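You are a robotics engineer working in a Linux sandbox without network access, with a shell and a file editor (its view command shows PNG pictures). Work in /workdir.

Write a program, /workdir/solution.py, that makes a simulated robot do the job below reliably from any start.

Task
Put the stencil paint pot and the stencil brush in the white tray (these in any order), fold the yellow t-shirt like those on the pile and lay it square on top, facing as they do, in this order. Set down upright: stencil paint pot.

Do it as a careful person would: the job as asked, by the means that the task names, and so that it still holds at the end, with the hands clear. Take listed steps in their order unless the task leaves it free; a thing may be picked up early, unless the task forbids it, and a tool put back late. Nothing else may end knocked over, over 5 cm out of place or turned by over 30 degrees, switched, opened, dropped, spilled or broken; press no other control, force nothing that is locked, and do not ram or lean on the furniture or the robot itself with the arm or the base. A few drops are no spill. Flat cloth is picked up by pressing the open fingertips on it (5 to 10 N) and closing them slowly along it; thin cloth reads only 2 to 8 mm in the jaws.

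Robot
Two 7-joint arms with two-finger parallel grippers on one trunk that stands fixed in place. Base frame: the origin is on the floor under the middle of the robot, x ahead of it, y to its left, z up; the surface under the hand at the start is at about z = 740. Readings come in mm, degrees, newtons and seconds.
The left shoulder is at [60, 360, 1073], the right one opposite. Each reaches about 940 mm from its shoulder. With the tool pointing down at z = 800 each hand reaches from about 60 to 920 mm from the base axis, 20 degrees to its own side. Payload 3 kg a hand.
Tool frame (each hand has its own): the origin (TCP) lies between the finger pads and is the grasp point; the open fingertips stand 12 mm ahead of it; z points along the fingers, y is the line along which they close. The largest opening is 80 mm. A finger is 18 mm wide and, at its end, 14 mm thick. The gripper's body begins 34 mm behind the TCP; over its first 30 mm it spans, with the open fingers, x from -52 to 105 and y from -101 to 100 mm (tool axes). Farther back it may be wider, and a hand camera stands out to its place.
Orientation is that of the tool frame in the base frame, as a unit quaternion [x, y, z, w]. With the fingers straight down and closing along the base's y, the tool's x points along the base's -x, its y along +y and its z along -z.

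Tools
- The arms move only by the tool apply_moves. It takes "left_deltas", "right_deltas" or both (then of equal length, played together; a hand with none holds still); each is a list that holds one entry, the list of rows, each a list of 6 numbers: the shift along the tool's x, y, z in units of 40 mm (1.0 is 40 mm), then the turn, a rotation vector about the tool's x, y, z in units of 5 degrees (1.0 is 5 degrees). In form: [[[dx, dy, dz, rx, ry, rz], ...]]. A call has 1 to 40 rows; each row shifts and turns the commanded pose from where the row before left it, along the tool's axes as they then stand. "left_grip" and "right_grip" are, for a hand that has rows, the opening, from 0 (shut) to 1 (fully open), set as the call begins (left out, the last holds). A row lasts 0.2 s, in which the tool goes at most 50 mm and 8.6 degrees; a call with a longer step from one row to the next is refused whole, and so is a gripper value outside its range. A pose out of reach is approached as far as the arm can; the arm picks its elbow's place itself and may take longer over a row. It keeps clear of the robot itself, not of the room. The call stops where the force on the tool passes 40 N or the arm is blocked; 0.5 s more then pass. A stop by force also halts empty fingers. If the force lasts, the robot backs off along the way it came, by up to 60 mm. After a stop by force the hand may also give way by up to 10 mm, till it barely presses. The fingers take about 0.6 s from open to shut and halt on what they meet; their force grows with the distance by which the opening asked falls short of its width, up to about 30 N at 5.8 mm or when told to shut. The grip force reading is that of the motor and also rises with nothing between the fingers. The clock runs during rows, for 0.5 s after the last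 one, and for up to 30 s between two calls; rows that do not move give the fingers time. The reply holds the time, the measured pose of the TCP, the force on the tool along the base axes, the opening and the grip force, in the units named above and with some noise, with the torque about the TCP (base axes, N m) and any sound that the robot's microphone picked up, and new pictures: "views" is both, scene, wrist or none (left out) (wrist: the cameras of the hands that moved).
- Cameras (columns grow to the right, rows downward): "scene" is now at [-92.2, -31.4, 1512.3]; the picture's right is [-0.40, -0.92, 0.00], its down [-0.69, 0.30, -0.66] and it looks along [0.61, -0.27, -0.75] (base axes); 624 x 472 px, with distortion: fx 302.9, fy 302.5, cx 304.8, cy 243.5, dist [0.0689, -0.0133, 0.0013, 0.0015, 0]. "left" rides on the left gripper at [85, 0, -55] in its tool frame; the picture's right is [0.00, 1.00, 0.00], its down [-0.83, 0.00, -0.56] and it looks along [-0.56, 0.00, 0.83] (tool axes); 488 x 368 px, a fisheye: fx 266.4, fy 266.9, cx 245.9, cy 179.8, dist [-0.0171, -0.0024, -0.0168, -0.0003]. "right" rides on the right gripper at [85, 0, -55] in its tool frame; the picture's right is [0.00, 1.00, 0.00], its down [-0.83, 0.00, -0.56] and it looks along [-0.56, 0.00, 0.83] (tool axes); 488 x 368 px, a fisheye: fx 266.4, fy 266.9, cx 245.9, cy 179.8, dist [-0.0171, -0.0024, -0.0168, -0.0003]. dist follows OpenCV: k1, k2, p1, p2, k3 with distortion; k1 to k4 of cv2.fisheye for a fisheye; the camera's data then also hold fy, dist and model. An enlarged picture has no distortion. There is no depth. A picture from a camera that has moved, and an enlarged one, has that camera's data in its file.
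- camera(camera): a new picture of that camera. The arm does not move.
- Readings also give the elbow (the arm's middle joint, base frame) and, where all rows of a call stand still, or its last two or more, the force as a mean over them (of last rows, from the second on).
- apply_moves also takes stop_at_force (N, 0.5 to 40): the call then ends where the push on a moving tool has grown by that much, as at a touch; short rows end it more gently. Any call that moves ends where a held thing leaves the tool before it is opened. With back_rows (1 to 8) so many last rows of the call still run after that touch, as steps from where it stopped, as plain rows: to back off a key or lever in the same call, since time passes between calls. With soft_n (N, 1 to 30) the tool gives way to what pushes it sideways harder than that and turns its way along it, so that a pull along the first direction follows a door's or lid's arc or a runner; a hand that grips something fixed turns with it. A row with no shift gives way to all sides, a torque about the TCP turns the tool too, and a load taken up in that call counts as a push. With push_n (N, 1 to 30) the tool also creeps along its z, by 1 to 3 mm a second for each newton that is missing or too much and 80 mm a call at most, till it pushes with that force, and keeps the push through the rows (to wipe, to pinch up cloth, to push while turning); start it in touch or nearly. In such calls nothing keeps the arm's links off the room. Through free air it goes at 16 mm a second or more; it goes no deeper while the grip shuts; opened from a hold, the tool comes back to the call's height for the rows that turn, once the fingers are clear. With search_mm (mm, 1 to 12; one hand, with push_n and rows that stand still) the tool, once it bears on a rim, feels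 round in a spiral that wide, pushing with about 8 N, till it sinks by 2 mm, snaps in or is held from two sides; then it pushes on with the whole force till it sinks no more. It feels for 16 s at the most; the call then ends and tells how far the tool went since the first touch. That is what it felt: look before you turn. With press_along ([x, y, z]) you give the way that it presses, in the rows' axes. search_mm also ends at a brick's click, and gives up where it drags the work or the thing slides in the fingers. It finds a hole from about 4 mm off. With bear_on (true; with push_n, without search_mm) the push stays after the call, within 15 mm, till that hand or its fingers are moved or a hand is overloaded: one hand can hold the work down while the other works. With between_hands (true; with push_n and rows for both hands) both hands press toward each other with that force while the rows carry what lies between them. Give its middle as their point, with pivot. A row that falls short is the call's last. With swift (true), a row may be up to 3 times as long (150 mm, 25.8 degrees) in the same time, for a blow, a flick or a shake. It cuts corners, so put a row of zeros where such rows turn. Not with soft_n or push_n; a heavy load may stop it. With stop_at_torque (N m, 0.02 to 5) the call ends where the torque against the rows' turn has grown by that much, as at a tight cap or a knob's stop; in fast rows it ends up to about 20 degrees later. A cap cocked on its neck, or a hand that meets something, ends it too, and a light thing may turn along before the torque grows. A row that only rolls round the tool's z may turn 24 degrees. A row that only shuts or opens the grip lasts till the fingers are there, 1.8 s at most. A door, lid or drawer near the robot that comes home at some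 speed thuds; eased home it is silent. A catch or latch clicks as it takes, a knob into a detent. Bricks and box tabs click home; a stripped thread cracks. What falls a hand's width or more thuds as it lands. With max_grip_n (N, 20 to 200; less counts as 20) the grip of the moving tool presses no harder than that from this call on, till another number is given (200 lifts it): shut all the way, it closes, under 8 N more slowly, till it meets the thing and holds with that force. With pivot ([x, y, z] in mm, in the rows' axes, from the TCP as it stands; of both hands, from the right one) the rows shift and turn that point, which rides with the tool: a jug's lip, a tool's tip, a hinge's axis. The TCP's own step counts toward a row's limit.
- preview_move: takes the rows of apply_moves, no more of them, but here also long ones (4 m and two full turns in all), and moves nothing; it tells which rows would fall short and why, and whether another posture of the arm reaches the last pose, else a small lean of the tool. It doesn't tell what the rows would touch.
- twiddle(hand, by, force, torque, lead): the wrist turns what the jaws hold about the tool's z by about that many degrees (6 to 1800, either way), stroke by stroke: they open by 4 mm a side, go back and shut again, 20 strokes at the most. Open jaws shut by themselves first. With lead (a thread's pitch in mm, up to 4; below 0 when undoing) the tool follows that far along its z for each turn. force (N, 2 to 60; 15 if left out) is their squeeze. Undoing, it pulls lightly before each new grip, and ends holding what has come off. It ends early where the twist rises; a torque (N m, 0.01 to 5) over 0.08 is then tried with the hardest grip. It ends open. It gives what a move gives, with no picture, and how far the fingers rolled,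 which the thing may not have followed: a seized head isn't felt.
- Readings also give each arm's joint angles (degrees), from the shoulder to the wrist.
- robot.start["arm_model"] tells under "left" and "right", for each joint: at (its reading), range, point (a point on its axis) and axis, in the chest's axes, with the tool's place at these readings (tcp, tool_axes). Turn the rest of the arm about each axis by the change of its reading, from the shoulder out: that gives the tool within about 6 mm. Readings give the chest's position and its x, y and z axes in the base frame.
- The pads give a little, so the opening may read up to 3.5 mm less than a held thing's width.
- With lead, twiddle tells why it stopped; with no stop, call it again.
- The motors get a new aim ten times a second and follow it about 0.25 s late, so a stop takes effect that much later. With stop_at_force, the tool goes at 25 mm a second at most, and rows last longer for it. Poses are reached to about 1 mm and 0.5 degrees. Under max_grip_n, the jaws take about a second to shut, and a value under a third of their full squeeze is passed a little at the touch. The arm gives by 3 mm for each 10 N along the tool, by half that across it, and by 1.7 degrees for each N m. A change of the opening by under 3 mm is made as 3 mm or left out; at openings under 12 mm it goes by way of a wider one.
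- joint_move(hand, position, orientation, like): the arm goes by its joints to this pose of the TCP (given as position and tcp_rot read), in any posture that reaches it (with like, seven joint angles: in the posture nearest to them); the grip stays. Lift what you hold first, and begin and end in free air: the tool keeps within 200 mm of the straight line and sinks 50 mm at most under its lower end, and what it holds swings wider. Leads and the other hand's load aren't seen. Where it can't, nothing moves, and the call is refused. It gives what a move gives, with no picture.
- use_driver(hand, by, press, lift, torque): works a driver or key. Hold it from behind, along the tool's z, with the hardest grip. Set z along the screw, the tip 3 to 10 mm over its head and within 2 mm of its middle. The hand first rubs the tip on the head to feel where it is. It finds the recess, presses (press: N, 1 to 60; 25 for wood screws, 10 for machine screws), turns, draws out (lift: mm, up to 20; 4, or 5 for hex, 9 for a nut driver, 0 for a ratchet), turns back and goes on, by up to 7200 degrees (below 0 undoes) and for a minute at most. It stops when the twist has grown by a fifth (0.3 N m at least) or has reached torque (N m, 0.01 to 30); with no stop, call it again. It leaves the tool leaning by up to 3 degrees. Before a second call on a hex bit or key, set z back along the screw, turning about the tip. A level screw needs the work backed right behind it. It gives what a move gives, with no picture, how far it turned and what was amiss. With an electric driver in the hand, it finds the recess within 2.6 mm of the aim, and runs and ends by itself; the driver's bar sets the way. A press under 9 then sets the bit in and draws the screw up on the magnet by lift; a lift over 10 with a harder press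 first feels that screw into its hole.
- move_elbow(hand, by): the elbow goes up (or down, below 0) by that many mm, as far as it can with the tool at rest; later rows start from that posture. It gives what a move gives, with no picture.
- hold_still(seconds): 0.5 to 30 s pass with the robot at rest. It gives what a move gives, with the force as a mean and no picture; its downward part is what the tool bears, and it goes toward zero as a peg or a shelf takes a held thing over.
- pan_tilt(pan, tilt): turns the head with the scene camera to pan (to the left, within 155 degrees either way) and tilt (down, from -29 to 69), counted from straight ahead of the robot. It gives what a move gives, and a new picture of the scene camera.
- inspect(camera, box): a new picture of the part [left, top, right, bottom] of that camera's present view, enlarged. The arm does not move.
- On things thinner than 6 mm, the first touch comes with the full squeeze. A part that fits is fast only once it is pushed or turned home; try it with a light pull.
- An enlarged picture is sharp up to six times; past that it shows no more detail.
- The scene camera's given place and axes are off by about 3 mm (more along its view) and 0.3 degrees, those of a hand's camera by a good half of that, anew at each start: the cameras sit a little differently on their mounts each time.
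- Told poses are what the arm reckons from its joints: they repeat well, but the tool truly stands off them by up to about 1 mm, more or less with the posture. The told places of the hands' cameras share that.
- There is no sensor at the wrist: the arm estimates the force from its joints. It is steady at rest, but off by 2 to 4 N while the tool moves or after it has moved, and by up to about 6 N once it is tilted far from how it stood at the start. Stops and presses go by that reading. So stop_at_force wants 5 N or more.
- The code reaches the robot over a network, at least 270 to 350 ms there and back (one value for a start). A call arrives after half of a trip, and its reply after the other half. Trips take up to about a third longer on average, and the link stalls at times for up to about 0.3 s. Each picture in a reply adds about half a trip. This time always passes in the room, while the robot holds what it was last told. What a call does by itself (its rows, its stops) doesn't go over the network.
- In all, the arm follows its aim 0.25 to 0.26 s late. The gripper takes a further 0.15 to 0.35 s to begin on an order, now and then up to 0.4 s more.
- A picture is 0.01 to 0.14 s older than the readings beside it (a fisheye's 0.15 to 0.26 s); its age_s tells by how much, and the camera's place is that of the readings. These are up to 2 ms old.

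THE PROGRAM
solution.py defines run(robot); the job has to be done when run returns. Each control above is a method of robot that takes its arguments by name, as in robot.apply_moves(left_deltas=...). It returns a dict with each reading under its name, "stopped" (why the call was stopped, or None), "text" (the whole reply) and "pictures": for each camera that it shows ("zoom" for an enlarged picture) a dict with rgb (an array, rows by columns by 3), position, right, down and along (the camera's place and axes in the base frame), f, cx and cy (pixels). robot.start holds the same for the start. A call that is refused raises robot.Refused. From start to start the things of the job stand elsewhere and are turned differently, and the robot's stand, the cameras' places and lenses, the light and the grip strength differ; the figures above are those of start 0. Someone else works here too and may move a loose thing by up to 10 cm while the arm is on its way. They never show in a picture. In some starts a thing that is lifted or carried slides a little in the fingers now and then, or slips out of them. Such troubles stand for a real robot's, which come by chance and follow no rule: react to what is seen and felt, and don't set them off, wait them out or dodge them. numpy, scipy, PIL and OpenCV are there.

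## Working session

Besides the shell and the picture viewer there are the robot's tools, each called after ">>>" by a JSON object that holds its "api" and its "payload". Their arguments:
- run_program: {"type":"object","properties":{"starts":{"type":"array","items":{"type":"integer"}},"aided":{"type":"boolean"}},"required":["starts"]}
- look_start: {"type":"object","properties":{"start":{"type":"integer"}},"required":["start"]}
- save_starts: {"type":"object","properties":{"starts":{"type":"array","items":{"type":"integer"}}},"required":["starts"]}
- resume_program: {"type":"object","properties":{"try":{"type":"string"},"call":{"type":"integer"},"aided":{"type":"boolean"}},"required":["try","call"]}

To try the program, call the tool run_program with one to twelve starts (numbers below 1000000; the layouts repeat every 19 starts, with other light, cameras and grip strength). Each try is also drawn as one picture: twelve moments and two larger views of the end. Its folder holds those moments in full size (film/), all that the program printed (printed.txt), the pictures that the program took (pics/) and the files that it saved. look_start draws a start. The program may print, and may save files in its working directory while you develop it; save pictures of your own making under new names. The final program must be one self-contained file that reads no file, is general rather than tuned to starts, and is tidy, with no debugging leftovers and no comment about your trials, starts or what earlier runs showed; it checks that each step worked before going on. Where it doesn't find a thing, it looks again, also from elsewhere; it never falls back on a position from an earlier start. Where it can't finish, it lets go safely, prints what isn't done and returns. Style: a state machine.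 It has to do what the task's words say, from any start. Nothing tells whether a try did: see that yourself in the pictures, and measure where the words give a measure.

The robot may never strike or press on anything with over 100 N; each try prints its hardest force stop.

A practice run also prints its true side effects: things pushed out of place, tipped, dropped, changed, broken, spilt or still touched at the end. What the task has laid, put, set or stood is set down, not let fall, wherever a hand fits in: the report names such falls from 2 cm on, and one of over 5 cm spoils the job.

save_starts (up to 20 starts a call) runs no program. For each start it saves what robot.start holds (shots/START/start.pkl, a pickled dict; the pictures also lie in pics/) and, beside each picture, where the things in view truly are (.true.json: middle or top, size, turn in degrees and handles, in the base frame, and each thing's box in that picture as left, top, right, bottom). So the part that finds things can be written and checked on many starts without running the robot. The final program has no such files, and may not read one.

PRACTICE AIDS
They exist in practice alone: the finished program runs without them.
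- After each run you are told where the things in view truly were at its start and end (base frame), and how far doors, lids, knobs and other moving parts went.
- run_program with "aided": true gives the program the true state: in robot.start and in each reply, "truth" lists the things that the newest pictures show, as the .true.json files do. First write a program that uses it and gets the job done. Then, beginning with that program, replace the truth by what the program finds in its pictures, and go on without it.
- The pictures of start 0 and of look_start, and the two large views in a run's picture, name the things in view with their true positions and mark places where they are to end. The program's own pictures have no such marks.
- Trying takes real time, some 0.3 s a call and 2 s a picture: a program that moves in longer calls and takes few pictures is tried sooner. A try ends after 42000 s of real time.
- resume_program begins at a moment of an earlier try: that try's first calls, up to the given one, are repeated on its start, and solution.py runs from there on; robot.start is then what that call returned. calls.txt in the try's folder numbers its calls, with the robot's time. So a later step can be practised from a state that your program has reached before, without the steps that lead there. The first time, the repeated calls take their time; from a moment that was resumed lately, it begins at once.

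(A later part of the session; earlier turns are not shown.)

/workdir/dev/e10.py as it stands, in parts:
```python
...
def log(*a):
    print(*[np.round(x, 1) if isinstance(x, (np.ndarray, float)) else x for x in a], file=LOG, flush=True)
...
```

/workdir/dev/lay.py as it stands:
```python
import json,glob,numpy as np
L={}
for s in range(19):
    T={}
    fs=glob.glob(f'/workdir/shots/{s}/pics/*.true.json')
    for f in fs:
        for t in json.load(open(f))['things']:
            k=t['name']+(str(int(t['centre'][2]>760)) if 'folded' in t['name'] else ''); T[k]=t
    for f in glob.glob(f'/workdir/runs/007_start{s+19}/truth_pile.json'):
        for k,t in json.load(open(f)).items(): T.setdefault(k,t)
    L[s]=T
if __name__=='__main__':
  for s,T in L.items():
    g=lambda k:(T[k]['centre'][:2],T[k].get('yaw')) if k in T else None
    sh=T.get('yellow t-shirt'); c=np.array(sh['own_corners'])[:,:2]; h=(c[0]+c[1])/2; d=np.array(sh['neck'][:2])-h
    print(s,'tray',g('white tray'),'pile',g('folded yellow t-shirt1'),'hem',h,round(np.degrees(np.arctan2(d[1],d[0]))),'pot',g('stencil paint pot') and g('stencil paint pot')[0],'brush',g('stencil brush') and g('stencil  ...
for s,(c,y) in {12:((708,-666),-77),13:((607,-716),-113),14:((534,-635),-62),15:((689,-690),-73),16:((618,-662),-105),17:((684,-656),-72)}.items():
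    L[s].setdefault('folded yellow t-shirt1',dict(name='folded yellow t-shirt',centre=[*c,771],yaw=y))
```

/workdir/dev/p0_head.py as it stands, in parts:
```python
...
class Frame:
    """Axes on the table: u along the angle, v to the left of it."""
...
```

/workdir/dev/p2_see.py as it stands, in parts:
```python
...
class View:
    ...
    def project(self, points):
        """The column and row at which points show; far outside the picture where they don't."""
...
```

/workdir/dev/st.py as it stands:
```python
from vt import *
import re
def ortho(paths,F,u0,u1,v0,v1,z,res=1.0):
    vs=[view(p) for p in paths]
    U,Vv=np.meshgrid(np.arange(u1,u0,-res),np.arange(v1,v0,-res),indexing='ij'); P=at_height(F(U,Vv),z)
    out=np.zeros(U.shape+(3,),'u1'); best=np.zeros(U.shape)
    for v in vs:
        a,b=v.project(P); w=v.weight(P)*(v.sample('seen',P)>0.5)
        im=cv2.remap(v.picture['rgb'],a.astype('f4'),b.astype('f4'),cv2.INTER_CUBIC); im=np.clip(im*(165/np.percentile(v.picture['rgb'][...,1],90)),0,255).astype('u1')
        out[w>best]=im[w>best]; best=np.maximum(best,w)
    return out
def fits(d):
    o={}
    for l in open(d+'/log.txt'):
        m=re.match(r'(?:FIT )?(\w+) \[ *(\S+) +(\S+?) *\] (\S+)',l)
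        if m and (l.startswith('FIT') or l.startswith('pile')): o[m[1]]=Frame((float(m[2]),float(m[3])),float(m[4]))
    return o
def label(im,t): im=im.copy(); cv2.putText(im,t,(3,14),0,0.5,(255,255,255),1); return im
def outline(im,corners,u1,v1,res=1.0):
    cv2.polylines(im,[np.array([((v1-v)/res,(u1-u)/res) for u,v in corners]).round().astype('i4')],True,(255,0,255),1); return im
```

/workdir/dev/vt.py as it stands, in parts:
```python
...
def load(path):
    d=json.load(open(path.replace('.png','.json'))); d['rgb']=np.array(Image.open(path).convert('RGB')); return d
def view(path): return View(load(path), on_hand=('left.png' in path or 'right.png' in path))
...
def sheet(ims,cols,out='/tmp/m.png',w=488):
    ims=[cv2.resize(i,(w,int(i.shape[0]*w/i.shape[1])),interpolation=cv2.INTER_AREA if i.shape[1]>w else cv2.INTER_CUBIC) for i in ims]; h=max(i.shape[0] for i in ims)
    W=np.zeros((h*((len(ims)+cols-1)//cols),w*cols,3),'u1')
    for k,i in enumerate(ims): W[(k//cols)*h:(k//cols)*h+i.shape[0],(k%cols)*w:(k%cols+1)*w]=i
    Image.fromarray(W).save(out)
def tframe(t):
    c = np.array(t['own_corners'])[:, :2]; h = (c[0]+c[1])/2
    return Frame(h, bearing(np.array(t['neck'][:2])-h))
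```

View /tmp/m.png

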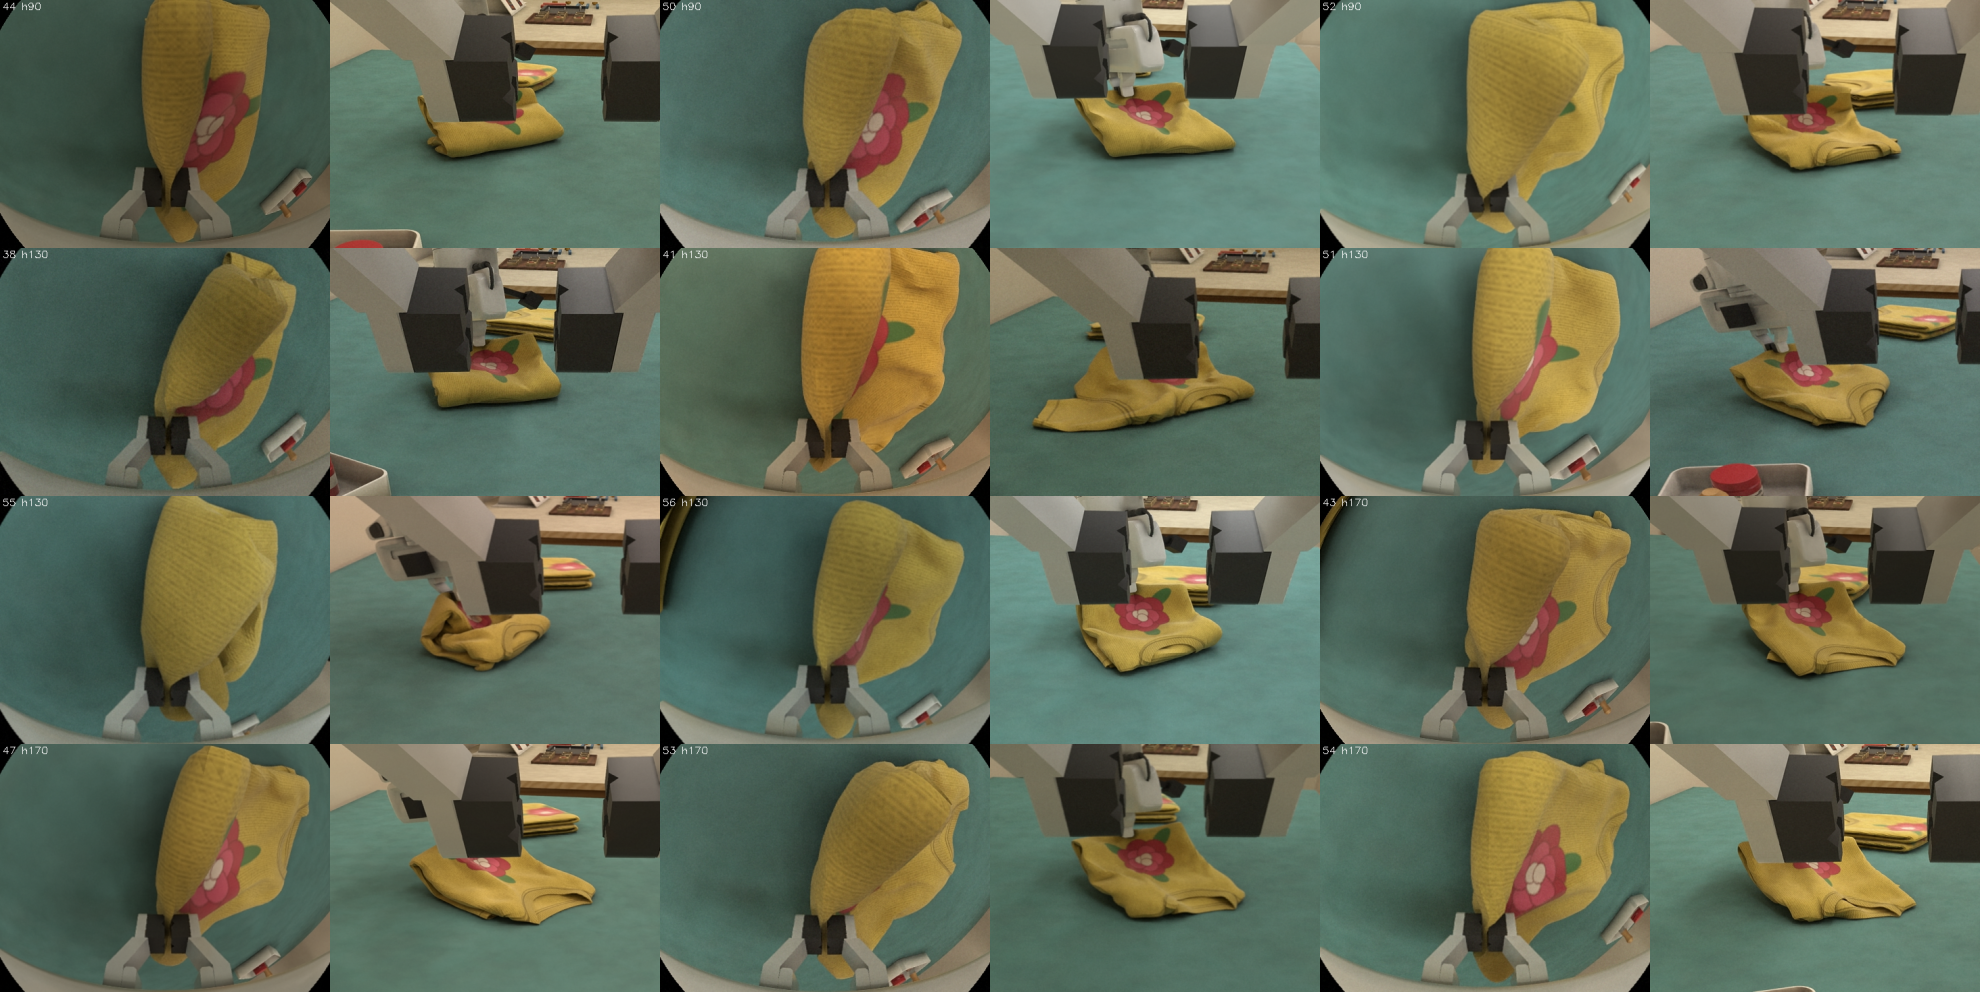

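```bash
cd /workdir/dev; ls ../runs/007_start23 ../runs/007_start23/pics | grep -v json; ls ../runs/007_start23/*.json; cat e5.py; python3 - <<'E'
import json
for t in json.load(open('/workdir/shots/0/pics/000_scene.true.json'))['things']: print(t)
E
python3 lay.py | cut -c1-200
```

```text
../runs/007_start23:
calls.txt
film
film.png
pics
printed.txt
solution.py

../runs/007_start23/pics:
000_left.png
000_right.png
000_scene.png
001_scene.png
002_left.png
002_right.png
002_scene.png
003_left.png
003_right.png
004_right.png
007_left.png
009_left.png
010_left.png
013_left.png
014_left.png
019_left.png
021_left.png
022_left.png
024_left.png
026_left.png
028_left.png
033_left.png
../runs/007_start23/truth_pan.json
../runs/007_start23/truth_pile.json
../runs/007_start23/truth_pot_above.json
../runs/007_start23/truth_pot_at.json
../runs/007_start23/truth_pot_done.json
../runs/007_start23/truth_pot_lift.json
../runs/007_start23/truth_pot_near.json
../runs/007_start23/truth_pot_over.json
../runs/007_start23/truth_start.json
../runs/007_start23/truth_survey.json
../runs/007_start23/truth_tray.json
../runs/007_start23/truth_ush_above.json
../runs/007_start23/truth_ush_at.json
../runs/007_start23/truth_ush_done.json
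../runs/007_start23/truth_ush_lift.json
../runs/007_start23/truth_ush_near.json
../runs/007_start23/truth_ush_over.json
import os
def run(robot):
    b = Bot(robot); log = open('log.txt', 'w')
    var = int(os.getcwd().split('start')[-1])
    def two(G, u, z, w, ll=0, lr=0):
        return dict(left=P(G(u, w), z, G.a-90, -ll*G.V), right=P(G(u, -w), z, G.a+90, lr*G.V))
    G = [Frame((420, 130), -65), Frame((400, 40), -45), Frame((400, 0), -20)][var]
    b.go(left=P((450, 250), 1000, G.a-90), right=P((500, -350), 1000, G.a+90))
    for u in (0, 160, 300):
        for ll, lr in ((0, 0), (10, 0), (8, 8)):
            b.go(**two(G, u, 850, 110, ll, lr))
            rep = b.go(**two(G, u, 850, 50, ll, lr), step=5)
            print(u, ll, lr, np.linalg.norm(b.pose('left')[:2]-b.pose('right')[:2]).round(), rep['stopped'], [l for l in rep['text'].split('\n') if 'short' in l], file=log, flush=True)
            b.go(**two(G, u, 850, 110, ll, lr))
{'name': 'stencil paint pot', 'centre': [577.0, 27.0, 766.0], 'size': [42.0, 42.0, 52.0], 'yaw': 112.0, 'tilt': 0, 'foot_top_z': [740.0, 792.0], 'box': [191, 251, 209, 272]}
{'name': 'white tray inside', 'top': [755.0, 33.0, 744.0], 'size': [136.0, 116.0], 'yaw': -117.0}
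{'name': 'stencil brush', 'centre': [429.0, -153.0, 782.0], 'size': [27.0, 27.0, 84.0], 'yaw': -145.0, 'tilt': 0, 'foot_top_z': [740.0, 824.0], 'box': [266, 264, 277, 287]}
{'name': 'yellow t-shirt', 'centre': [659.0, -396.0, 742.0], 'corners': [[423.0, -236.0, 742.0], [432.0, -569.0, 742.0], [781.0, -645.0, 743.0], [767.0, -140.0, 743.0]], 'top_z': 748.0, 'own_corners': [[423.0, -236.0, 742.0], [432.0, -569.0, 742.0], [781.0, -645.0, 743.0], [767.0, -140.0, 743.0]], 'lies_open': 1.0, 'neck': [862.0, -390.0, 742.0], 'box': [238, 178, 388, 276]}
{'name': 'white tray', 'centre': [755.0, 33.0, 760.0], 'size': [150.0, 130.0, 40.0], 'yaw': -117.0, 'tilt': 0, 'foot_top_z': [740.0, 780.0], 'box': [160, 208, 216, 244]}
0 tray ([755.0, 33.0], -117.0) pile ([572.0, -803.0], -112.0) hem [ 427.5 -402.5] 2 pot [577.0, 27.0] brush [429.0, -153.0]
1 tray ([764.0, 139.0], -107.0) pile ([541.0, -590.0], -115.0) hem [ 446. -293.] 13 pot [467.0, 76.0] brush [599.0, 117.0]
2 tray ([802.0, 236.0], -57.0) pile ([610.0, -667.0], -104.0) hem [ 507.5 -257. ] 15 pot [426.0, 58.0] brush [573.0, 248.0]
3 tray ([819.0, 114.0], -71.0) pile ([781.0, -737.0], -92.0) hem [ 448.  -341.5] 6 pot [471.0, 50.0] brush [609.0, 90.0]
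4 tray ([805.0, 196.0], -98.0) pile ([690.0, -726.0], -63.0) hem [ 425.5 -246.5] 0 pot [642.0, 60.0] brush [578.0, 274.0]
5 tray ([725.0, 159.0], -73.0) pile ([624.0, -537.0], -100.0) hem [ 559.5 -252.5] 9 pot [559.0, 22.0] brush [583.0, 368.0]
6 tray ([731.0, 85.0], -172.0) pile ([729.0, -769.0], -103.0) hem [ 456.5 -327. ] 4 pot [473.0, 173.0] brush [592.0, 1.0]
7 tray ([799.0, 147.0], 121.0) pile ([524.0, -647.0], -83.0) hem [ 396. -268.] 6 pot [657.0, 348.0] brush [608.0, 134.0]
8 tray ([739.0, 60.0], -83.0) pile ([616.0, -688.0], -95.0) hem [ 512.  -334.5] 3 pot [432.0, -70.0] brush [530.0, 245.0]
9 tray ([711.0, 219.0], -81.0) pile ([693.0, -669.0], -56.0) hem [ 417.5 -185. ] 1 pot [481.0, 235.0] brush [418.0, 282.0]
10 tray ([725.0, 143.0], -78.0) pile ([554.0, -647.0], -58.0) hem [ 439.5 -313. ] 12 pot [502.0, 141.0] brush [563.0, 131.0]
11 tray ([767.0, 199.0], -112.0) pile ([625.0, -636.0], -76.0) hem [ 468. -261.] 10 pot [639.0, 10.0] brush [508.0, 240.0]
12 tray ([719.0, 193.0], -69.0) pile None hem [ 517. -308.] 5 pot [455.0, 145.0] brush [702.0, 20.0]
13 tray ([683.0, 113.0], -79.0) pile None hem [ 449.5 -299.5] 2 pot [520.0, 81.0] brush [620.0, 295.0]
14 tray ([681.0, 295.0], -145.0) pile None hem [ 443.5 -312. ] 9 pot [637.0, -23.0] brush [486.0, -1.0]
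15 tray ([826.0, 153.0], -79.0) pile None hem [ 499.5 -237. ] -7 pot [534.0, 64.0] brush [494.0, 182.0]
16 tray ([646.0, 127.0], -155.0) pile None hem [ 522.5 -403. ] 5 pot [534.0, -41.0] brush [706.0, -57.0]
17 tray ([744.0, 296.0], 160.0) pile None hem [ 451.  -285.5] 6 pot [592.0, 118.0] brush [514.0, 212.0]
18 tray ([774.0, 205.0], -103.0) pile ([583.0, -522.0], -91.0) hem [ 458.  -227.5] -1 pot [571.0, 301.0] brush [494.0, 78.0]
```

```bash
cd /workdir/dev; rm -f /tmp/m.png; cat > t13.py <<'E'
from st import *
ims=[]
for s in (23,19):
    d=f'/workdir/runs/007_start{s}'
    for p in sorted(glob.glob(d+'/pics/*_left.png'))[1:]:
        q=load(p); ims.append(label(q['rgb'],p[-13:-4]+str(np.round(q['position']).astype(int))))
sheet(ims[:24],5,w=400)
E
python3 t13.py; sed -n '/class Job/,$p' ../runs/007_start23/solution.py | head -5;  sed -n '/^def run/,$p' ../runs/007_start23/solution.py
```

```text
def run(robot):
    b = Bot(robot); T = {}
    def note(tag):
        for t in b.last.get('truth', []):
            k = t['name'] + (str(int(t['centre'][2] > 760)) if 'folded' in t['name'] else '')
            if k in T and 'centre' in t and np.linalg.norm(V(*t['centre'])-V(*T[k]['centre'])) > 3: print(tag, 'moved', k, T[k]['centre'], t['centre'], t.get('tilt'))
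            T[k] = t
        json.dump(T, open(f'truth_{tag}.json', 'w'))
    note('start')
    b.upd(robot.pan_tilt(pan=-12, tilt=48)); note('pan')
    b.go(left=P((540, 210), 1100, 0), right=P((600, -480), 1100, 0), views='both'); note('survey')
    c = V(*T['white tray']['centre'][:2]); ax = dirv(T['white tray']['yaw'])
    b.go(left=P(c-V(30, 0), 930, 0), right=P((640, -640), 1000, 0), views='wrist'); note('tray')
    p = V(*T['folded yellow t-shirt1']['centre'][:2])
    b.go(right=P(p+V(20,0)-V(40,-20)*(np.linalg.norm(p-SHOULDER['right'])>720), 980, 0), views='wrist'); note('pile')
    b.go(right=P((520, -560), 1080, 0))
    c = V(*T['white tray']['centre'][:2]); ax = dirv(T['white tray']['yaw'])
    if not -120 < ang(ax) <= 60: ax = -ax
    rad = (c-SHOULDER['left'])/np.linalg.norm(c-SHOULDER['left']); c = c-15*rad
    for n, z, spot in (('stencil brush', 808, c+38*ax), ('stencil paint pot', 782, c-34*ax)):
        yaw = ang(ax)-180 if False else 0
        if n != 'stencil brush': yaw = ang(ax)
        if n != 'stencil brush' and yaw < 0: spot = spot
        p = V(*T[n]['centre'][:2])
        b.go(left=P(p, 900, yaw), grip=80, views='wrist'); note(n[-3:]+'_above')
        p = V(*T[n]['centre'][:2])
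        b.go(left=P(p, z+45, yaw), views='wrist'); note(n[-3:]+'_near')
        p = V(*T[n]['centre'][:2])
        b.go(left=[P(p, z+45, yaw), P(p, z, yaw)], views='wrist'); note(n[-3:]+'_at')
        b.still(['left'], 1, grip=0); b.show('grip '+n, ['left'])
        b.go(left=[P(p, z+70, yaw)], views='wrist'); note(n[-3:]+'_lift'); b.show('lift', ['left'])
        b.go(left=[P(spot, z+70, yaw)], views='wrist'); note(n[-3:]+'_over'); b.show('over', ['left'])
        b.go(left=[P(spot, z+14, yaw)])
        b.go(left=[P(spot, z-4, yaw)], step=4, stop_at_force=5); b.show('set', ['left'])
        b.still(['left'], 1, grip=55)
        b.go(left=P(spot, 930, yaw), views='wrist'); note(n[-3:]+'_done')
        if n == 'stencil brush' and ang(ax) > 75: pass
```

View /tmp/m.png

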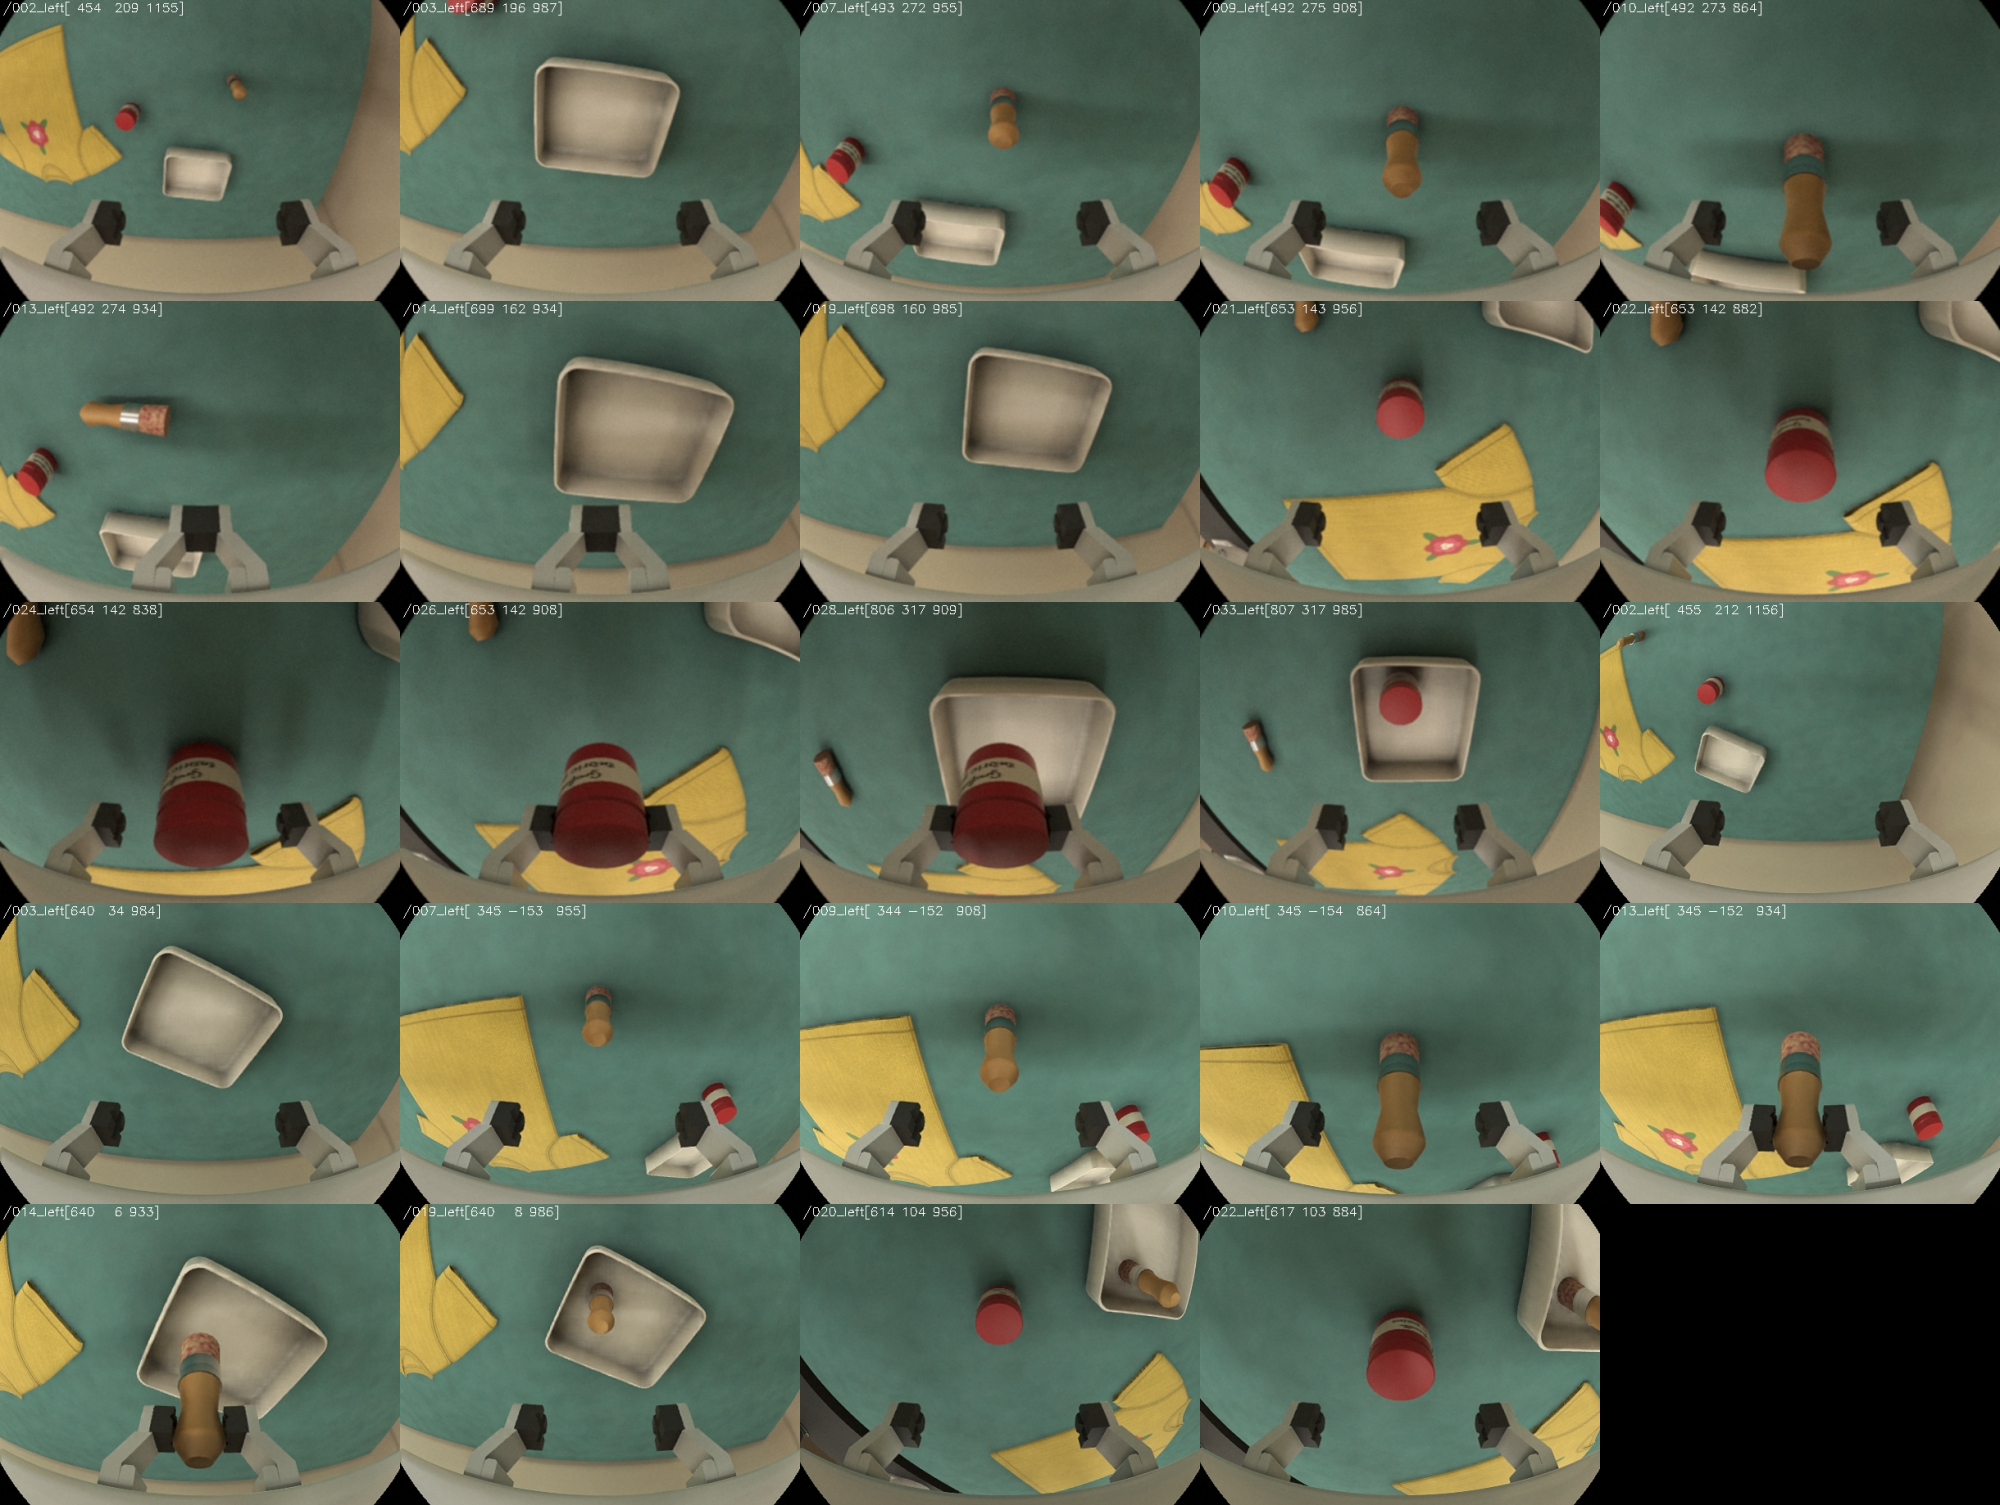

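```bash
cd /workdir/dev; rm -f /tmp/m.png; cat > t14.py <<'E'
from st import *
import os
def tones(p):
    q=load(p); v=view(p)
    rgb=np.log(cv2.GaussianBlur(q['rgb'].astype('f4'),(0,0),0.7)+4); tone=np.dstack([rgb[...,0]-rgb[...,1],rgb[...,2]-rgb[...,1],rgb[...,1]])
    teal=v.clear&(tone[...,0]<-0.17)&(tone[...,1]>-0.3); return v,tone-np.median(tone[teal],0)
def at(v,t,P):
    a,b=v.project(np.array([P],float)); 
    if not(0<a[0]<t.shape[1]-1 and 0<b[0]<t.shape[0]-1): return '      -      '
    return '%5.2f %5.2f %5.2f'%tuple(t[int(b[0]+.5),int(a[0]+.5)])
ims=[]
for s in range(19,31):
    d=f'/workdir/runs/007_start{s}'
    T=json.load(open(d+'/truth_survey.json')); A=json.load(open(d+'/truth_ush_above.json')); 
    b=T['stencil brush']['centre'][:2]; p=T['stencil paint pot']['centre'][:2]; sh=tframe(T['yellow t-shirt']); tr=T['white tray']['centre'][:2]
    for nm in ('002_scene','002_left'):
        v,t=tones(d+f'/pics/{nm}.png')
        print(s,nm[4:8],'handle',at(v,t,[*b,810]),'| lid',at(v,t,[*p,790]),'| shirt',at(v,t,[*sh(150,100),743]),'| tray',at(v,t,[*tr,770]))
    L=sorted(glob.glob(d+'/pics/*_left.png')); v,t=tones(L[3]); b=A['stencil brush']['centre'][:2]
    print(s,'near','handle',at(v,t,[*b,815]),'| low',at(v,t,[*b,785]),'| brist',at(v,t,[*b,742]))
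for s in (23,28):
    d=f'/workdir/runs/007_start{s}'; A=json.load(open(d+'/truth_ush_lift.json'))['stencil brush']; print(A)
    L=sorted(glob.glob(d+'/pics/*_left.png')); ims.append(ortho([L[6]],Frame(A['centre'][:2],0),-70,70,-70,70,753,0.25))
sheet(ims,2,w=560)
E
python3 t14.py
```

```text
19 scen handle  0.56 -0.38 -0.10 | lid  1.49  0.08 -0.88 | shirt  0.48 -0.63  0.28 | tray  0.36 -0.01  0.48
19 left handle  0.60 -0.42 -0.11 | lid  1.32  0.08 -0.62 | shirt  0.47 -0.59  0.38 | tray  0.35 -0.01  0.56
19 near handle  0.60 -0.39 -0.01 | low  0.57 -0.39 -0.09 | brist  0.50 -0.28 -0.16
20 scen handle  0.56 -0.35 -0.09 | lid  1.48  0.08 -0.84 | shirt  0.47 -0.63  0.28 | tray  0.35 -0.01  0.50
20 left handle  0.57 -0.37  0.06 | lid  1.02  0.09 -0.23 | shirt  0.46 -0.62  0.40 | tray  0.34 -0.01  0.59
20 near handle  0.61 -0.41  0.02 | low  0.60 -0.43 -0.27 | brist  0.04 -0.00 -0.35
21 scen handle  0.57 -0.34 -0.07 | lid  1.47  0.08 -0.79 | shirt  0.48 -0.67  0.30 | tray  0.36 -0.01  0.45
21 left handle  0.60 -0.37  0.06 | lid  1.07  0.09 -0.22 | shirt  0.48 -0.64  0.43 | tray  0.36 -0.00  0.59
21 near handle  0.60 -0.37  0.07 | low  0.61 -0.46 -0.18 | brist  0.42 -0.17 -0.37
22 scen handle  0.63 -0.43 -0.23 | lid  1.46  0.05 -0.81 | shirt  0.47 -0.66  0.31 | tray  0.37 -0.01  0.49
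22 left handle  0.59 -0.39  0.02 | lid  1.05  0.08 -0.22 | shirt  0.48 -0.63  0.44 | tray  0.36 -0.01  0.61
22 near handle  0.60 -0.37  0.15 | low  0.60 -0.44 -0.29 | brist  0.23 -0.07 -0.36
23 scen handle  0.57 -0.38 -0.15 | lid  1.43  0.06 -0.83 | shirt  0.48 -0.65  0.28 | tray  0.36 -0.01  0.47
23 left handle  0.58 -0.39  0.03 | lid  1.41  0.07 -0.69 | shirt  0.47 -0.65  0.39 | tray  0.36 -0.01  0.62
23 near handle  0.58 -0.36  0.09 | low  0.59 -0.47 -0.29 | brist  0.03  0.01 -0.43
24 scen handle  0.44 -0.26 -0.12 | lid  1.44  0.08 -0.78 | shirt  0.48 -0.64  0.32 | tray  0.36 -0.01  0.53
24 left handle  0.58 -0.36  0.11 | lid  1.27  0.07 -0.50 | shirt  0.47 -0.62  0.42 | tray  0.36 -0.01  0.61
24 near handle  0.61 -0.40  0.02 | low  0.60 -0.43 -0.26 | brist  0.03 -0.01 -0.41
25 scen handle  0.60 -0.37 -0.05 | lid  1.46  0.08 -0.86 | shirt  0.48 -0.63  0.26 | tray  0.36 -0.02  0.49
25 left handle  0.61 -0.44 -0.18 | lid  1.16  0.09 -0.44 | shirt  0.47 -0.62  0.38 | tray  0.36 -0.02  0.57
25 near handle  0.61 -0.39  0.03 | low  0.61 -0.44 -0.20 | brist  0.45 -0.22 -0.31
26 scen handle  0.59 -0.37 -0.12 | lid  1.51  0.06 -0.96 | shirt  0.48 -0.66  0.31 | tray  0.37 -0.02  0.44
26 left handle  0.62 -0.44 -0.08 | lid  1.51  0.07 -0.86 | shirt  0.48 -0.65  0.39 | tray  0.36 -0.02  0.61
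26 near handle  0.64 -0.44 -0.08 | low  0.61 -0.45 -0.28 | brist  0.04  0.01 -0.39
27 scen handle  0.58 -0.40 -0.10 | lid  1.39  0.10 -0.67 | shirt  0.49 -0.64  0.25 | tray  0.36 -0.01  0.49
27 left handle  0.55 -0.37  0.19 | lid  1.03  0.07 -0.18 | shirt  0.47 -0.64  0.39 | tray  0.35 -0.01  0.61
27 near handle  0.62 -0.39 -0.08 | low  0.57 -0.43 -0.11 | brist  0.53 -0.30 -0.21
28 scen handle  0.57 -0.42 -0.01 | lid  1.50  0.05 -0.97 | shirt  0.48 -0.64  0.30 | tray  0.36 -0.01  0.47
28 left handle       -       | lid  1.37  0.07 -0.70 | shirt  0.47 -0.64  0.42 | tray  0.36 -0.00  0.61
28 near handle  0.59 -0.41 -0.04 | low  0.60 -0.42 -0.36 | brist  0.26 -0.15 -0.55
29 scen handle  0.59 -0.36 -0.11 | lid  1.47  0.08 -0.86 | shirt  0.48 -0.64  0.28 | tray  0.36 -0.01  0.45
29 left handle  0.56 -0.33  0.16 | lid  1.13  0.08 -0.38 | shirt  0.47 -0.62  0.41 | tray  0.35 -0.01  0.60
29 near handle  0.62 -0.41 -0.06 | low  0.61 -0.43 -0.29 | brist  0.17 -0.02 -0.32
30 scen handle  0.51 -0.27  0.06 | lid  1.48  0.03 -0.88 | shirt  0.48 -0.64  0.27 | tray  0.36 -0.02  0.46
30 left handle  0.56 -0.34  0.21 | lid  1.40  0.07 -0.67 | shirt  0.48 -0.65  0.40 | tray  0.36 -0.02  0.61
30 near handle  0.63 -0.45 -0.27 | low  0.57 -0.44 -0.37 | brist  0.18 -0.04 -0.39
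{'name': 'stencil brush', 'centre': [570.0, 189.0, 758.0], 'size': [27.0, 27.0, 84.0], 'yaw': 1.0, 'tilt': 99, 'foot_top_z': [733.0, 783.0]}
{'name': 'stencil brush', 'centre': [429.0, 217.0, 757.0], 'size': [27.0, 27.0, 84.0], 'yaw': 6.0, 'tilt': 88, 'foot_top_z': [736.0, 777.0]}
```

View /tmp/m.png

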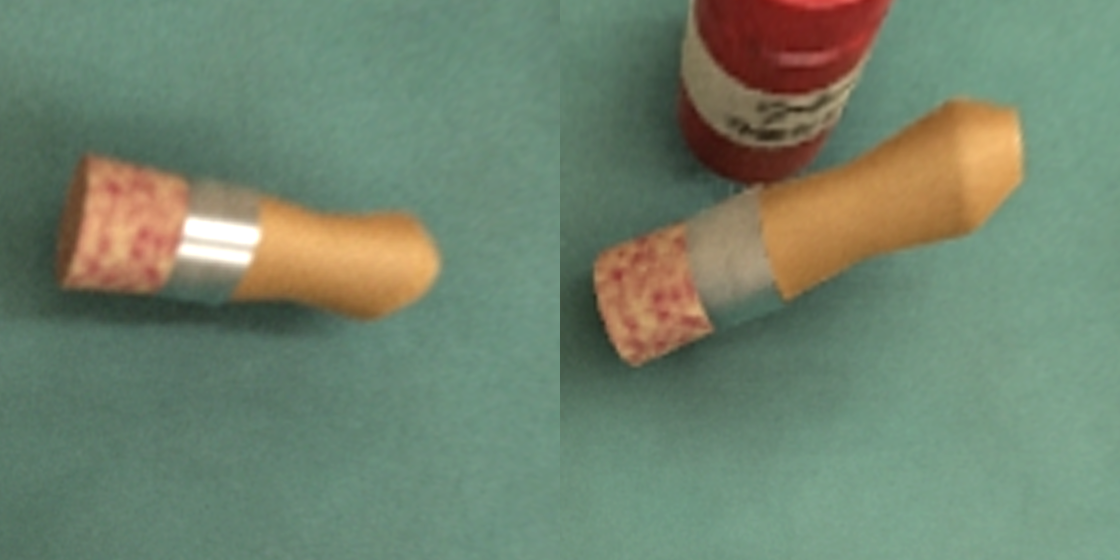

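```bash
cd /workdir/runs; for s in $(seq 19 30); do echo "== $s"; grep -E '^(set|moved|.* moved|lift)' 007_start$s/printed.txt | cut -c1-150; done | head -90; for d in 011_start37 013_start38 015_start94 015_start90; do echo $d; sed -n 5,16p $d/calls.txt | cut -c1-200; done
```

```text
== 19
ush_lift moved stencil brush [429.0, -153.0, 782.0] [430.0, -152.0, 852.0] 0
lift t 21.4 wall 77 | l [429.5, -152.2, 878.3] F[-1.3, -0.7, -1.2] gap 23.0 q[50, 28, 4, 109, -3, 43, 56]
ush_over moved stencil brush [430.0, -152.0, 852.0] [724.0, 6.0, 851.0] 0
set t 27.6 wall 99 | l [724.5, 6.1, 812.2] F[-1.7, 0.3, 0.4] gap 22.8 q[28, 56, 0, 71, 0, 54, 29]
ush_done moved stencil brush [724.0, 6.0, 851.0] [725.0, 7.0, 786.0] 0
pot_lift moved stencil paint pot [577.0, 28.0, 766.0] [576.0, 27.0, 836.0] 0
lift t 41.5 wall 136 | l [576.8, 27.9, 852.1] F[-1.5, 0.1, 0.3] gap 41.9 q[12, 31, 22, 113, -17, 40, -74]
pot_over moved stencil paint pot [576.0, 27.0, 836.0] [757.0, 71.0, 837.0] 1
set t 47.4 wall 157 | l [757.0, 70.5, 785.6] F[0.0, 0.3, 1.4] gap 41.9 q[11, 61, 17, 69, -18, 53, -86]
pot_done moved stencil paint pot [757.0, 71.0, 837.0] [756.0, 70.0, 770.0] 0
== 20
ush_lift moved stencil brush [599.0, 117.0, 782.0] [599.0, 117.0, 853.0] 0
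lift t 21.5 wall 68 | l [598.9, 117.0, 878.6] F[-0.2, 0.4, -2.4] gap 23.2 q[20, 23, 5, 118, -3, 39, 26]
ush_over moved stencil brush [599.0, 117.0, 853.0] [739.0, 107.0, 852.0] 0
set t 26.9 wall 82 | l [739.2, 106.7, 811.5] F[-1.2, -0.3, -0.5] gap 23.2 q[18, 50, 3, 82, -3, 48, 22]
ush_done moved stencil brush [739.0, 107.0, 852.0] [738.0, 107.0, 786.0] 0
pot_lift moved stencil paint pot [467.0, 75.0, 766.0] [466.0, 74.0, 837.0] 0
lift t 41.2 wall 127 | l [466.5, 74.1, 852.2] F[-0.9, -0.6, -2.1] gap 41.6 q[9, 16, 24, 138, -13, 29, -62]
pot_over moved stencil paint pot [466.0, 74.0, 837.0] [544.0, 100.0, 766.0] 0
set t 46.8 wall 143 | l [759.4, 176.6, 777.6] F[-0.6, -0.3, -0.6] gap 0.0 q[3, 55, 15, 80, -17, 47, -83]
== 21
ush_lift moved stencil brush [573.0, 248.0, 782.0] [573.0, 249.0, 851.0] 0
lift t 21.7 wall 63 | l [572.9, 248.4, 877.1] F[1.8, 1.3, 1.5] gap 23.0 q[8, 14, 4, 133, -2, 33, 14]
ush_over moved stencil brush [573.0, 249.0, 851.0] [808.0, 207.0, 851.0] 0
set t 27.2 wall 80 | l [808.9, 207.4, 812.6] F[0.3, 0.9, 0.1] gap 23.0 q[10, 59, 3, 66, -3, 56, 13]
ush_done moved stencil brush [808.0, 207.0, 851.0] [807.0, 208.0, 786.0] 0
pot_lift moved stencil paint pot [426.0, 58.0, 766.0] [426.0, 56.0, 837.0] 0
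lift t 40.9 wall 124 | l [426.3, 57.2, 852.5] F[3.2, 1.6, 1.6] gap 41.4 q[18, 12, 20, 142, -10, 27, -10]
pot_over moved stencil paint pot [426.0, 56.0, 837.0] [769.0, 265.0, 835.0] 0
set t 48.9 wall 153 | l [768.8, 267.9, 785.4] F[2.9, 0.8, 1.2] gap 41.4 q[0, 52, 9, 84, -11, 45, -44]
pot_done moved stencil paint pot [769.0, 265.0, 835.0] [769.0, 267.0, 770.0] 0
== 22
ush_lift moved stencil brush [609.0, 90.0, 782.0] [609.0, 90.0, 853.0] 0
lift t 19.4 wall 60 | l [609.1, 90.1, 878.5] F[-1.3, 0.5, -0.8] gap 23.2 q[17, 26, 9, 114, -6, 41, 30]
ush_over moved stencil brush [609.0, 90.0, 853.0] [817.0, 82.0, 851.0] 0
set t 25.5 wall 82 | l [815.6, 82.8, 811.6] F[-1.0, 0.3, 1.1] gap 23.2 q[19, 79, 4, 27, -4, 73, 21]
ush_done moved stencil brush [817.0, 82.0, 851.0] [816.0, 82.0, 786.0] 0
pot_lift moved stencil paint pot [471.0, 50.0, 766.0] [471.0, 50.0, 836.0] 0
lift t 38.6 wall 116 | l [471.1, 50.4, 852.3] F[-0.4, 0.6, -1.2] gap 41.9 q[20, 17, 16, 134, -9, 30, -28]
pot_over moved stencil paint pot [471.0, 50.0, 836.0] [794.0, 150.0, 837.0] 0
set t 44.7 wall 139 | l [793.7, 151.2, 785.9] F[-2.2, 0.1, 1.1] gap 41.9 q[10, 62, 9, 65, -10, 54, -51]
pot_done moved stencil paint pot [794.0, 150.0, 837.0] [794.0, 151.0, 770.0] 0
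== 23
ush_lift moved stencil brush [578.0, 274.0, 782.0] [570.0, 189.0, 758.0] 99
lift t 22.1 wall 65 | l [577.9, 274.2, 877.7] F[-1.7, -0.5, -1.9] gap 0.0 q[3, 14, 6, 132, -3, 34, 11]
ush_over moved stencil brush [570.0, 189.0, 758.0] [570.0, 190.0, 753.0] 91
set t 29.3 wall 80 | l [785.2, 162.6, 804.1] F[0.1, -0.1, 0.0] gap 0.0 q[11, 57, 5, 71, -5, 53, 18]
pot_lift moved stencil paint pot [642.0, 59.0, 766.0] [641.0, 59.0, 836.0] 0
lift t 43.4 wall 116 | l [641.5, 58.3, 851.7] F[0.9, -1.0, -1.5] gap 41.8 q[6, 37, 23, 103, -20, 44, -58]
pot_over moved stencil paint pot [641.0, 59.0, 836.0] [795.0, 235.0, 837.0] 0
set t 48.9 wall 134 | l [795.1, 233.1, 786.6] F[-0.2, -0.8, -0.8] gap 41.8 q[-3, 59, 18, 72, -20, 52, -79]
pot_done moved stencil paint pot [795.0, 235.0, 837.0] [795.0, 234.0, 770.0] 0
== 24
ush_lift moved stencil brush [583.0, 368.0, 782.0] [582.0, 368.0, 851.0] 0
lift t 20.4 wall 53 | l [582.5, 368.1, 877.6] F[3.3, 0.0, -0.5] gap 23.2 q[-2, 14, 1, 133, 0, 33, -1]
ush_over moved stencil brush [582.0, 368.0, 851.0] [722.0, 127.0, 851.0] 0
set t 26.0 wall 69 | l [722.6, 126.8, 812.7] F[1.7, 0.6, 0.3] gap 23.2 q[16, 46, 4, 89, -4, 45, 22]
ush_done moved stencil brush [722.0, 127.0, 851.0] [721.0, 127.0, 786.0] 0
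pot_lift moved stencil paint pot [559.0, 21.0, 766.0] [559.0, 21.0, 837.0] 0
lift t 38.8 wall 104 | l [558.8, 21.1, 852.2] F[1.8, 0.9, -0.5] gap 42.0 q[16, 29, 19, 115, -15, 38, -29]
pot_over moved stencil paint pot [559.0, 21.0, 837.0] [700.0, 196.0, 837.0] 0
set t 44.2 wall 121 | l [701.0, 195.8, 785.5] F[1.3, 0.6, 0.1] gap 42.0 q[2, 44, 14, 100, -15, 38, -50]
pot_done moved stencil paint pot [700.0, 196.0, 837.0] [701.0, 196.0, 770.0] 0
== 25
ush_lift moved stencil brush [592.0, 1.0, 782.0] [592.0, 2.0, 852.0] 1
lift t 19.9 wall 61 | l [591.5, 1.2, 878.0] F[1.6, -0.9, -1.0] gap 23.2 q[25, 30, 10, 106, -7, 44, 39]
ush_over moved stencil brush [592.0, 2.0, 852.0] [756.0, 96.0, 852.0] 1
set t 25.5 wall 81 | l [755.7, 95.8, 811.4] F[-0.1, 1.1, 0.0] gap 23.2 q[16, 54, 6, 74, -6, 52, 24]
ush_done moved stencil brush [756.0, 96.0, 852.0] [756.0, 96.0, 786.0] 0
pot_lift moved stencil paint pot [473.0, 173.0, 766.0] [472.0, 173.0, 837.0] 0
lift t 37.8 wall 115 | l [472.9, 172.7, 852.7] F[-0.2, -1.1, -0.8] gap 41.9 q[15, 9, 9, 146, -2, 25, 34]
pot_over moved stencil paint pot [472.0, 173.0, 837.0] [683.0, 86.0, 836.0] 0
set t 43.5 wall 135 | l [683.8, 85.8, 785.6] F[0.6, -1.0, 1.5] gap 41.9 q[19, 46, 6, 95, -6, 40, 35]
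pot_done moved stencil paint pot [683.0, 86.0, 836.0] [683.0, 86.0, 770.0] 0
== 26
ush_lift moved stencil brush [608.0, 134.0, 782.0] [608.0, 134.0, 853.0] 0
lift t 19.2 wall 65 | l [607.3, 133.6, 878.3] F[0.8, -0.8, -0.5] gap 23.2 q[13, 23, 9, 118, -6, 39, 26]
ush_over moved stencil brush [608.0, 134.0, 853.0] [805.0, 119.0, 852.0] 0
set t 24.8 wall 87 | l [804.3, 119.2, 811.4] F[0.9, 0.0, 1.9] gap 23.0 q[14, 64, 6, 56, -6, 61, 20]
ush_done moved stencil brush [805.0, 119.0, 852.0] [804.0, 119.0, 786.0] 0
pot_lift moved stencil paint pot [657.0, 348.0, 766.0] [656.0, 348.0, 837.0] 0
lift t 39.4 wall 127 | l [656.4, 348.3, 852.3] F[-0.1, -0.5, -0.9] gap 41.6 q[-12, 27, 14, 117, -10, 37, -51]
pot_over moved stencil paint pot [656.0, 348.0, 837.0] [767.0, 180.0, 837.0] 0
set t 45.0 wall 147 | l [766.6, 180.4, 785.6] F[2.2, -0.2, 2.5] gap 41.6 q[5, 55, 12, 79, -14, 48, -38]
pot_done moved stencil paint pot [767.0, 180.0, 837.0] [767.0, 180.0, 770.0] 0
== 27
ush_lift moved stencil brush [530.0, 246.0, 782.0] [530.0, 246.0, 852.0] 0
lift t 18.0 wall 65 | l [530.4, 246.7, 878.0] F[-0.2, -0.5, 0.3] gap 23.0 q[7, 9, 6, 141, -2, 31, 15]
ush_over moved stencil brush [530.0, 246.0, 852.0] [729.0, 28.0, 852.0] 0
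011_start37
5 11.8 s apply_moves
6 15.5 s apply_moves
7 16.9 s apply_moves
8 18.3 s apply_moves
9 20.1 s apply_moves
10 21.9 s apply_moves
11 23.6 s apply_moves
12 25.7 s apply_moves
13 27.1 s apply_moves
14 28.6 s apply_moves
15 31.7 s apply_moves
16 33.4 s apply_moves
013_start38
5 13.0 s apply_moves
6 14.8 s apply_moves
7 16.5 s apply_moves
8 20.7 s apply_moves
9 22.2 s apply_moves
10 23.7 s apply_moves
11 25.6 s apply_moves
12 27.6 s apply_moves
13 29.4 s apply_moves
14 31.6 s apply_moves
15 33.1 s apply_moves
16 34.6 s apply_moves
015_start94
5 10.1 s apply_moves
6 11.9 s apply_moves
7 14.3 s apply_moves
8 18.0 s apply_moves
9 19.5 s apply_moves
10 20.9 s apply_moves
11 22.9 s apply_moves
12 24.9 s apply_moves
13 26.5 s apply_moves
14 28.7 s apply_moves
15 30.3 s apply_moves
16 31.8 s apply_moves
015_start90
5 10.4 s apply_moves
6 12.2 s apply_moves
7 14.0 s apply_moves
8 16.6 s apply_moves
9 18.2 s apply_moves
10 19.2 s apply_moves
11 21.1 s apply_moves
12 23.0 s apply_moves
13 25.0 s apply_moves
14 28.2 s apply_moves
15 29.6 s apply_moves
16 31.0 s apply_moves
```

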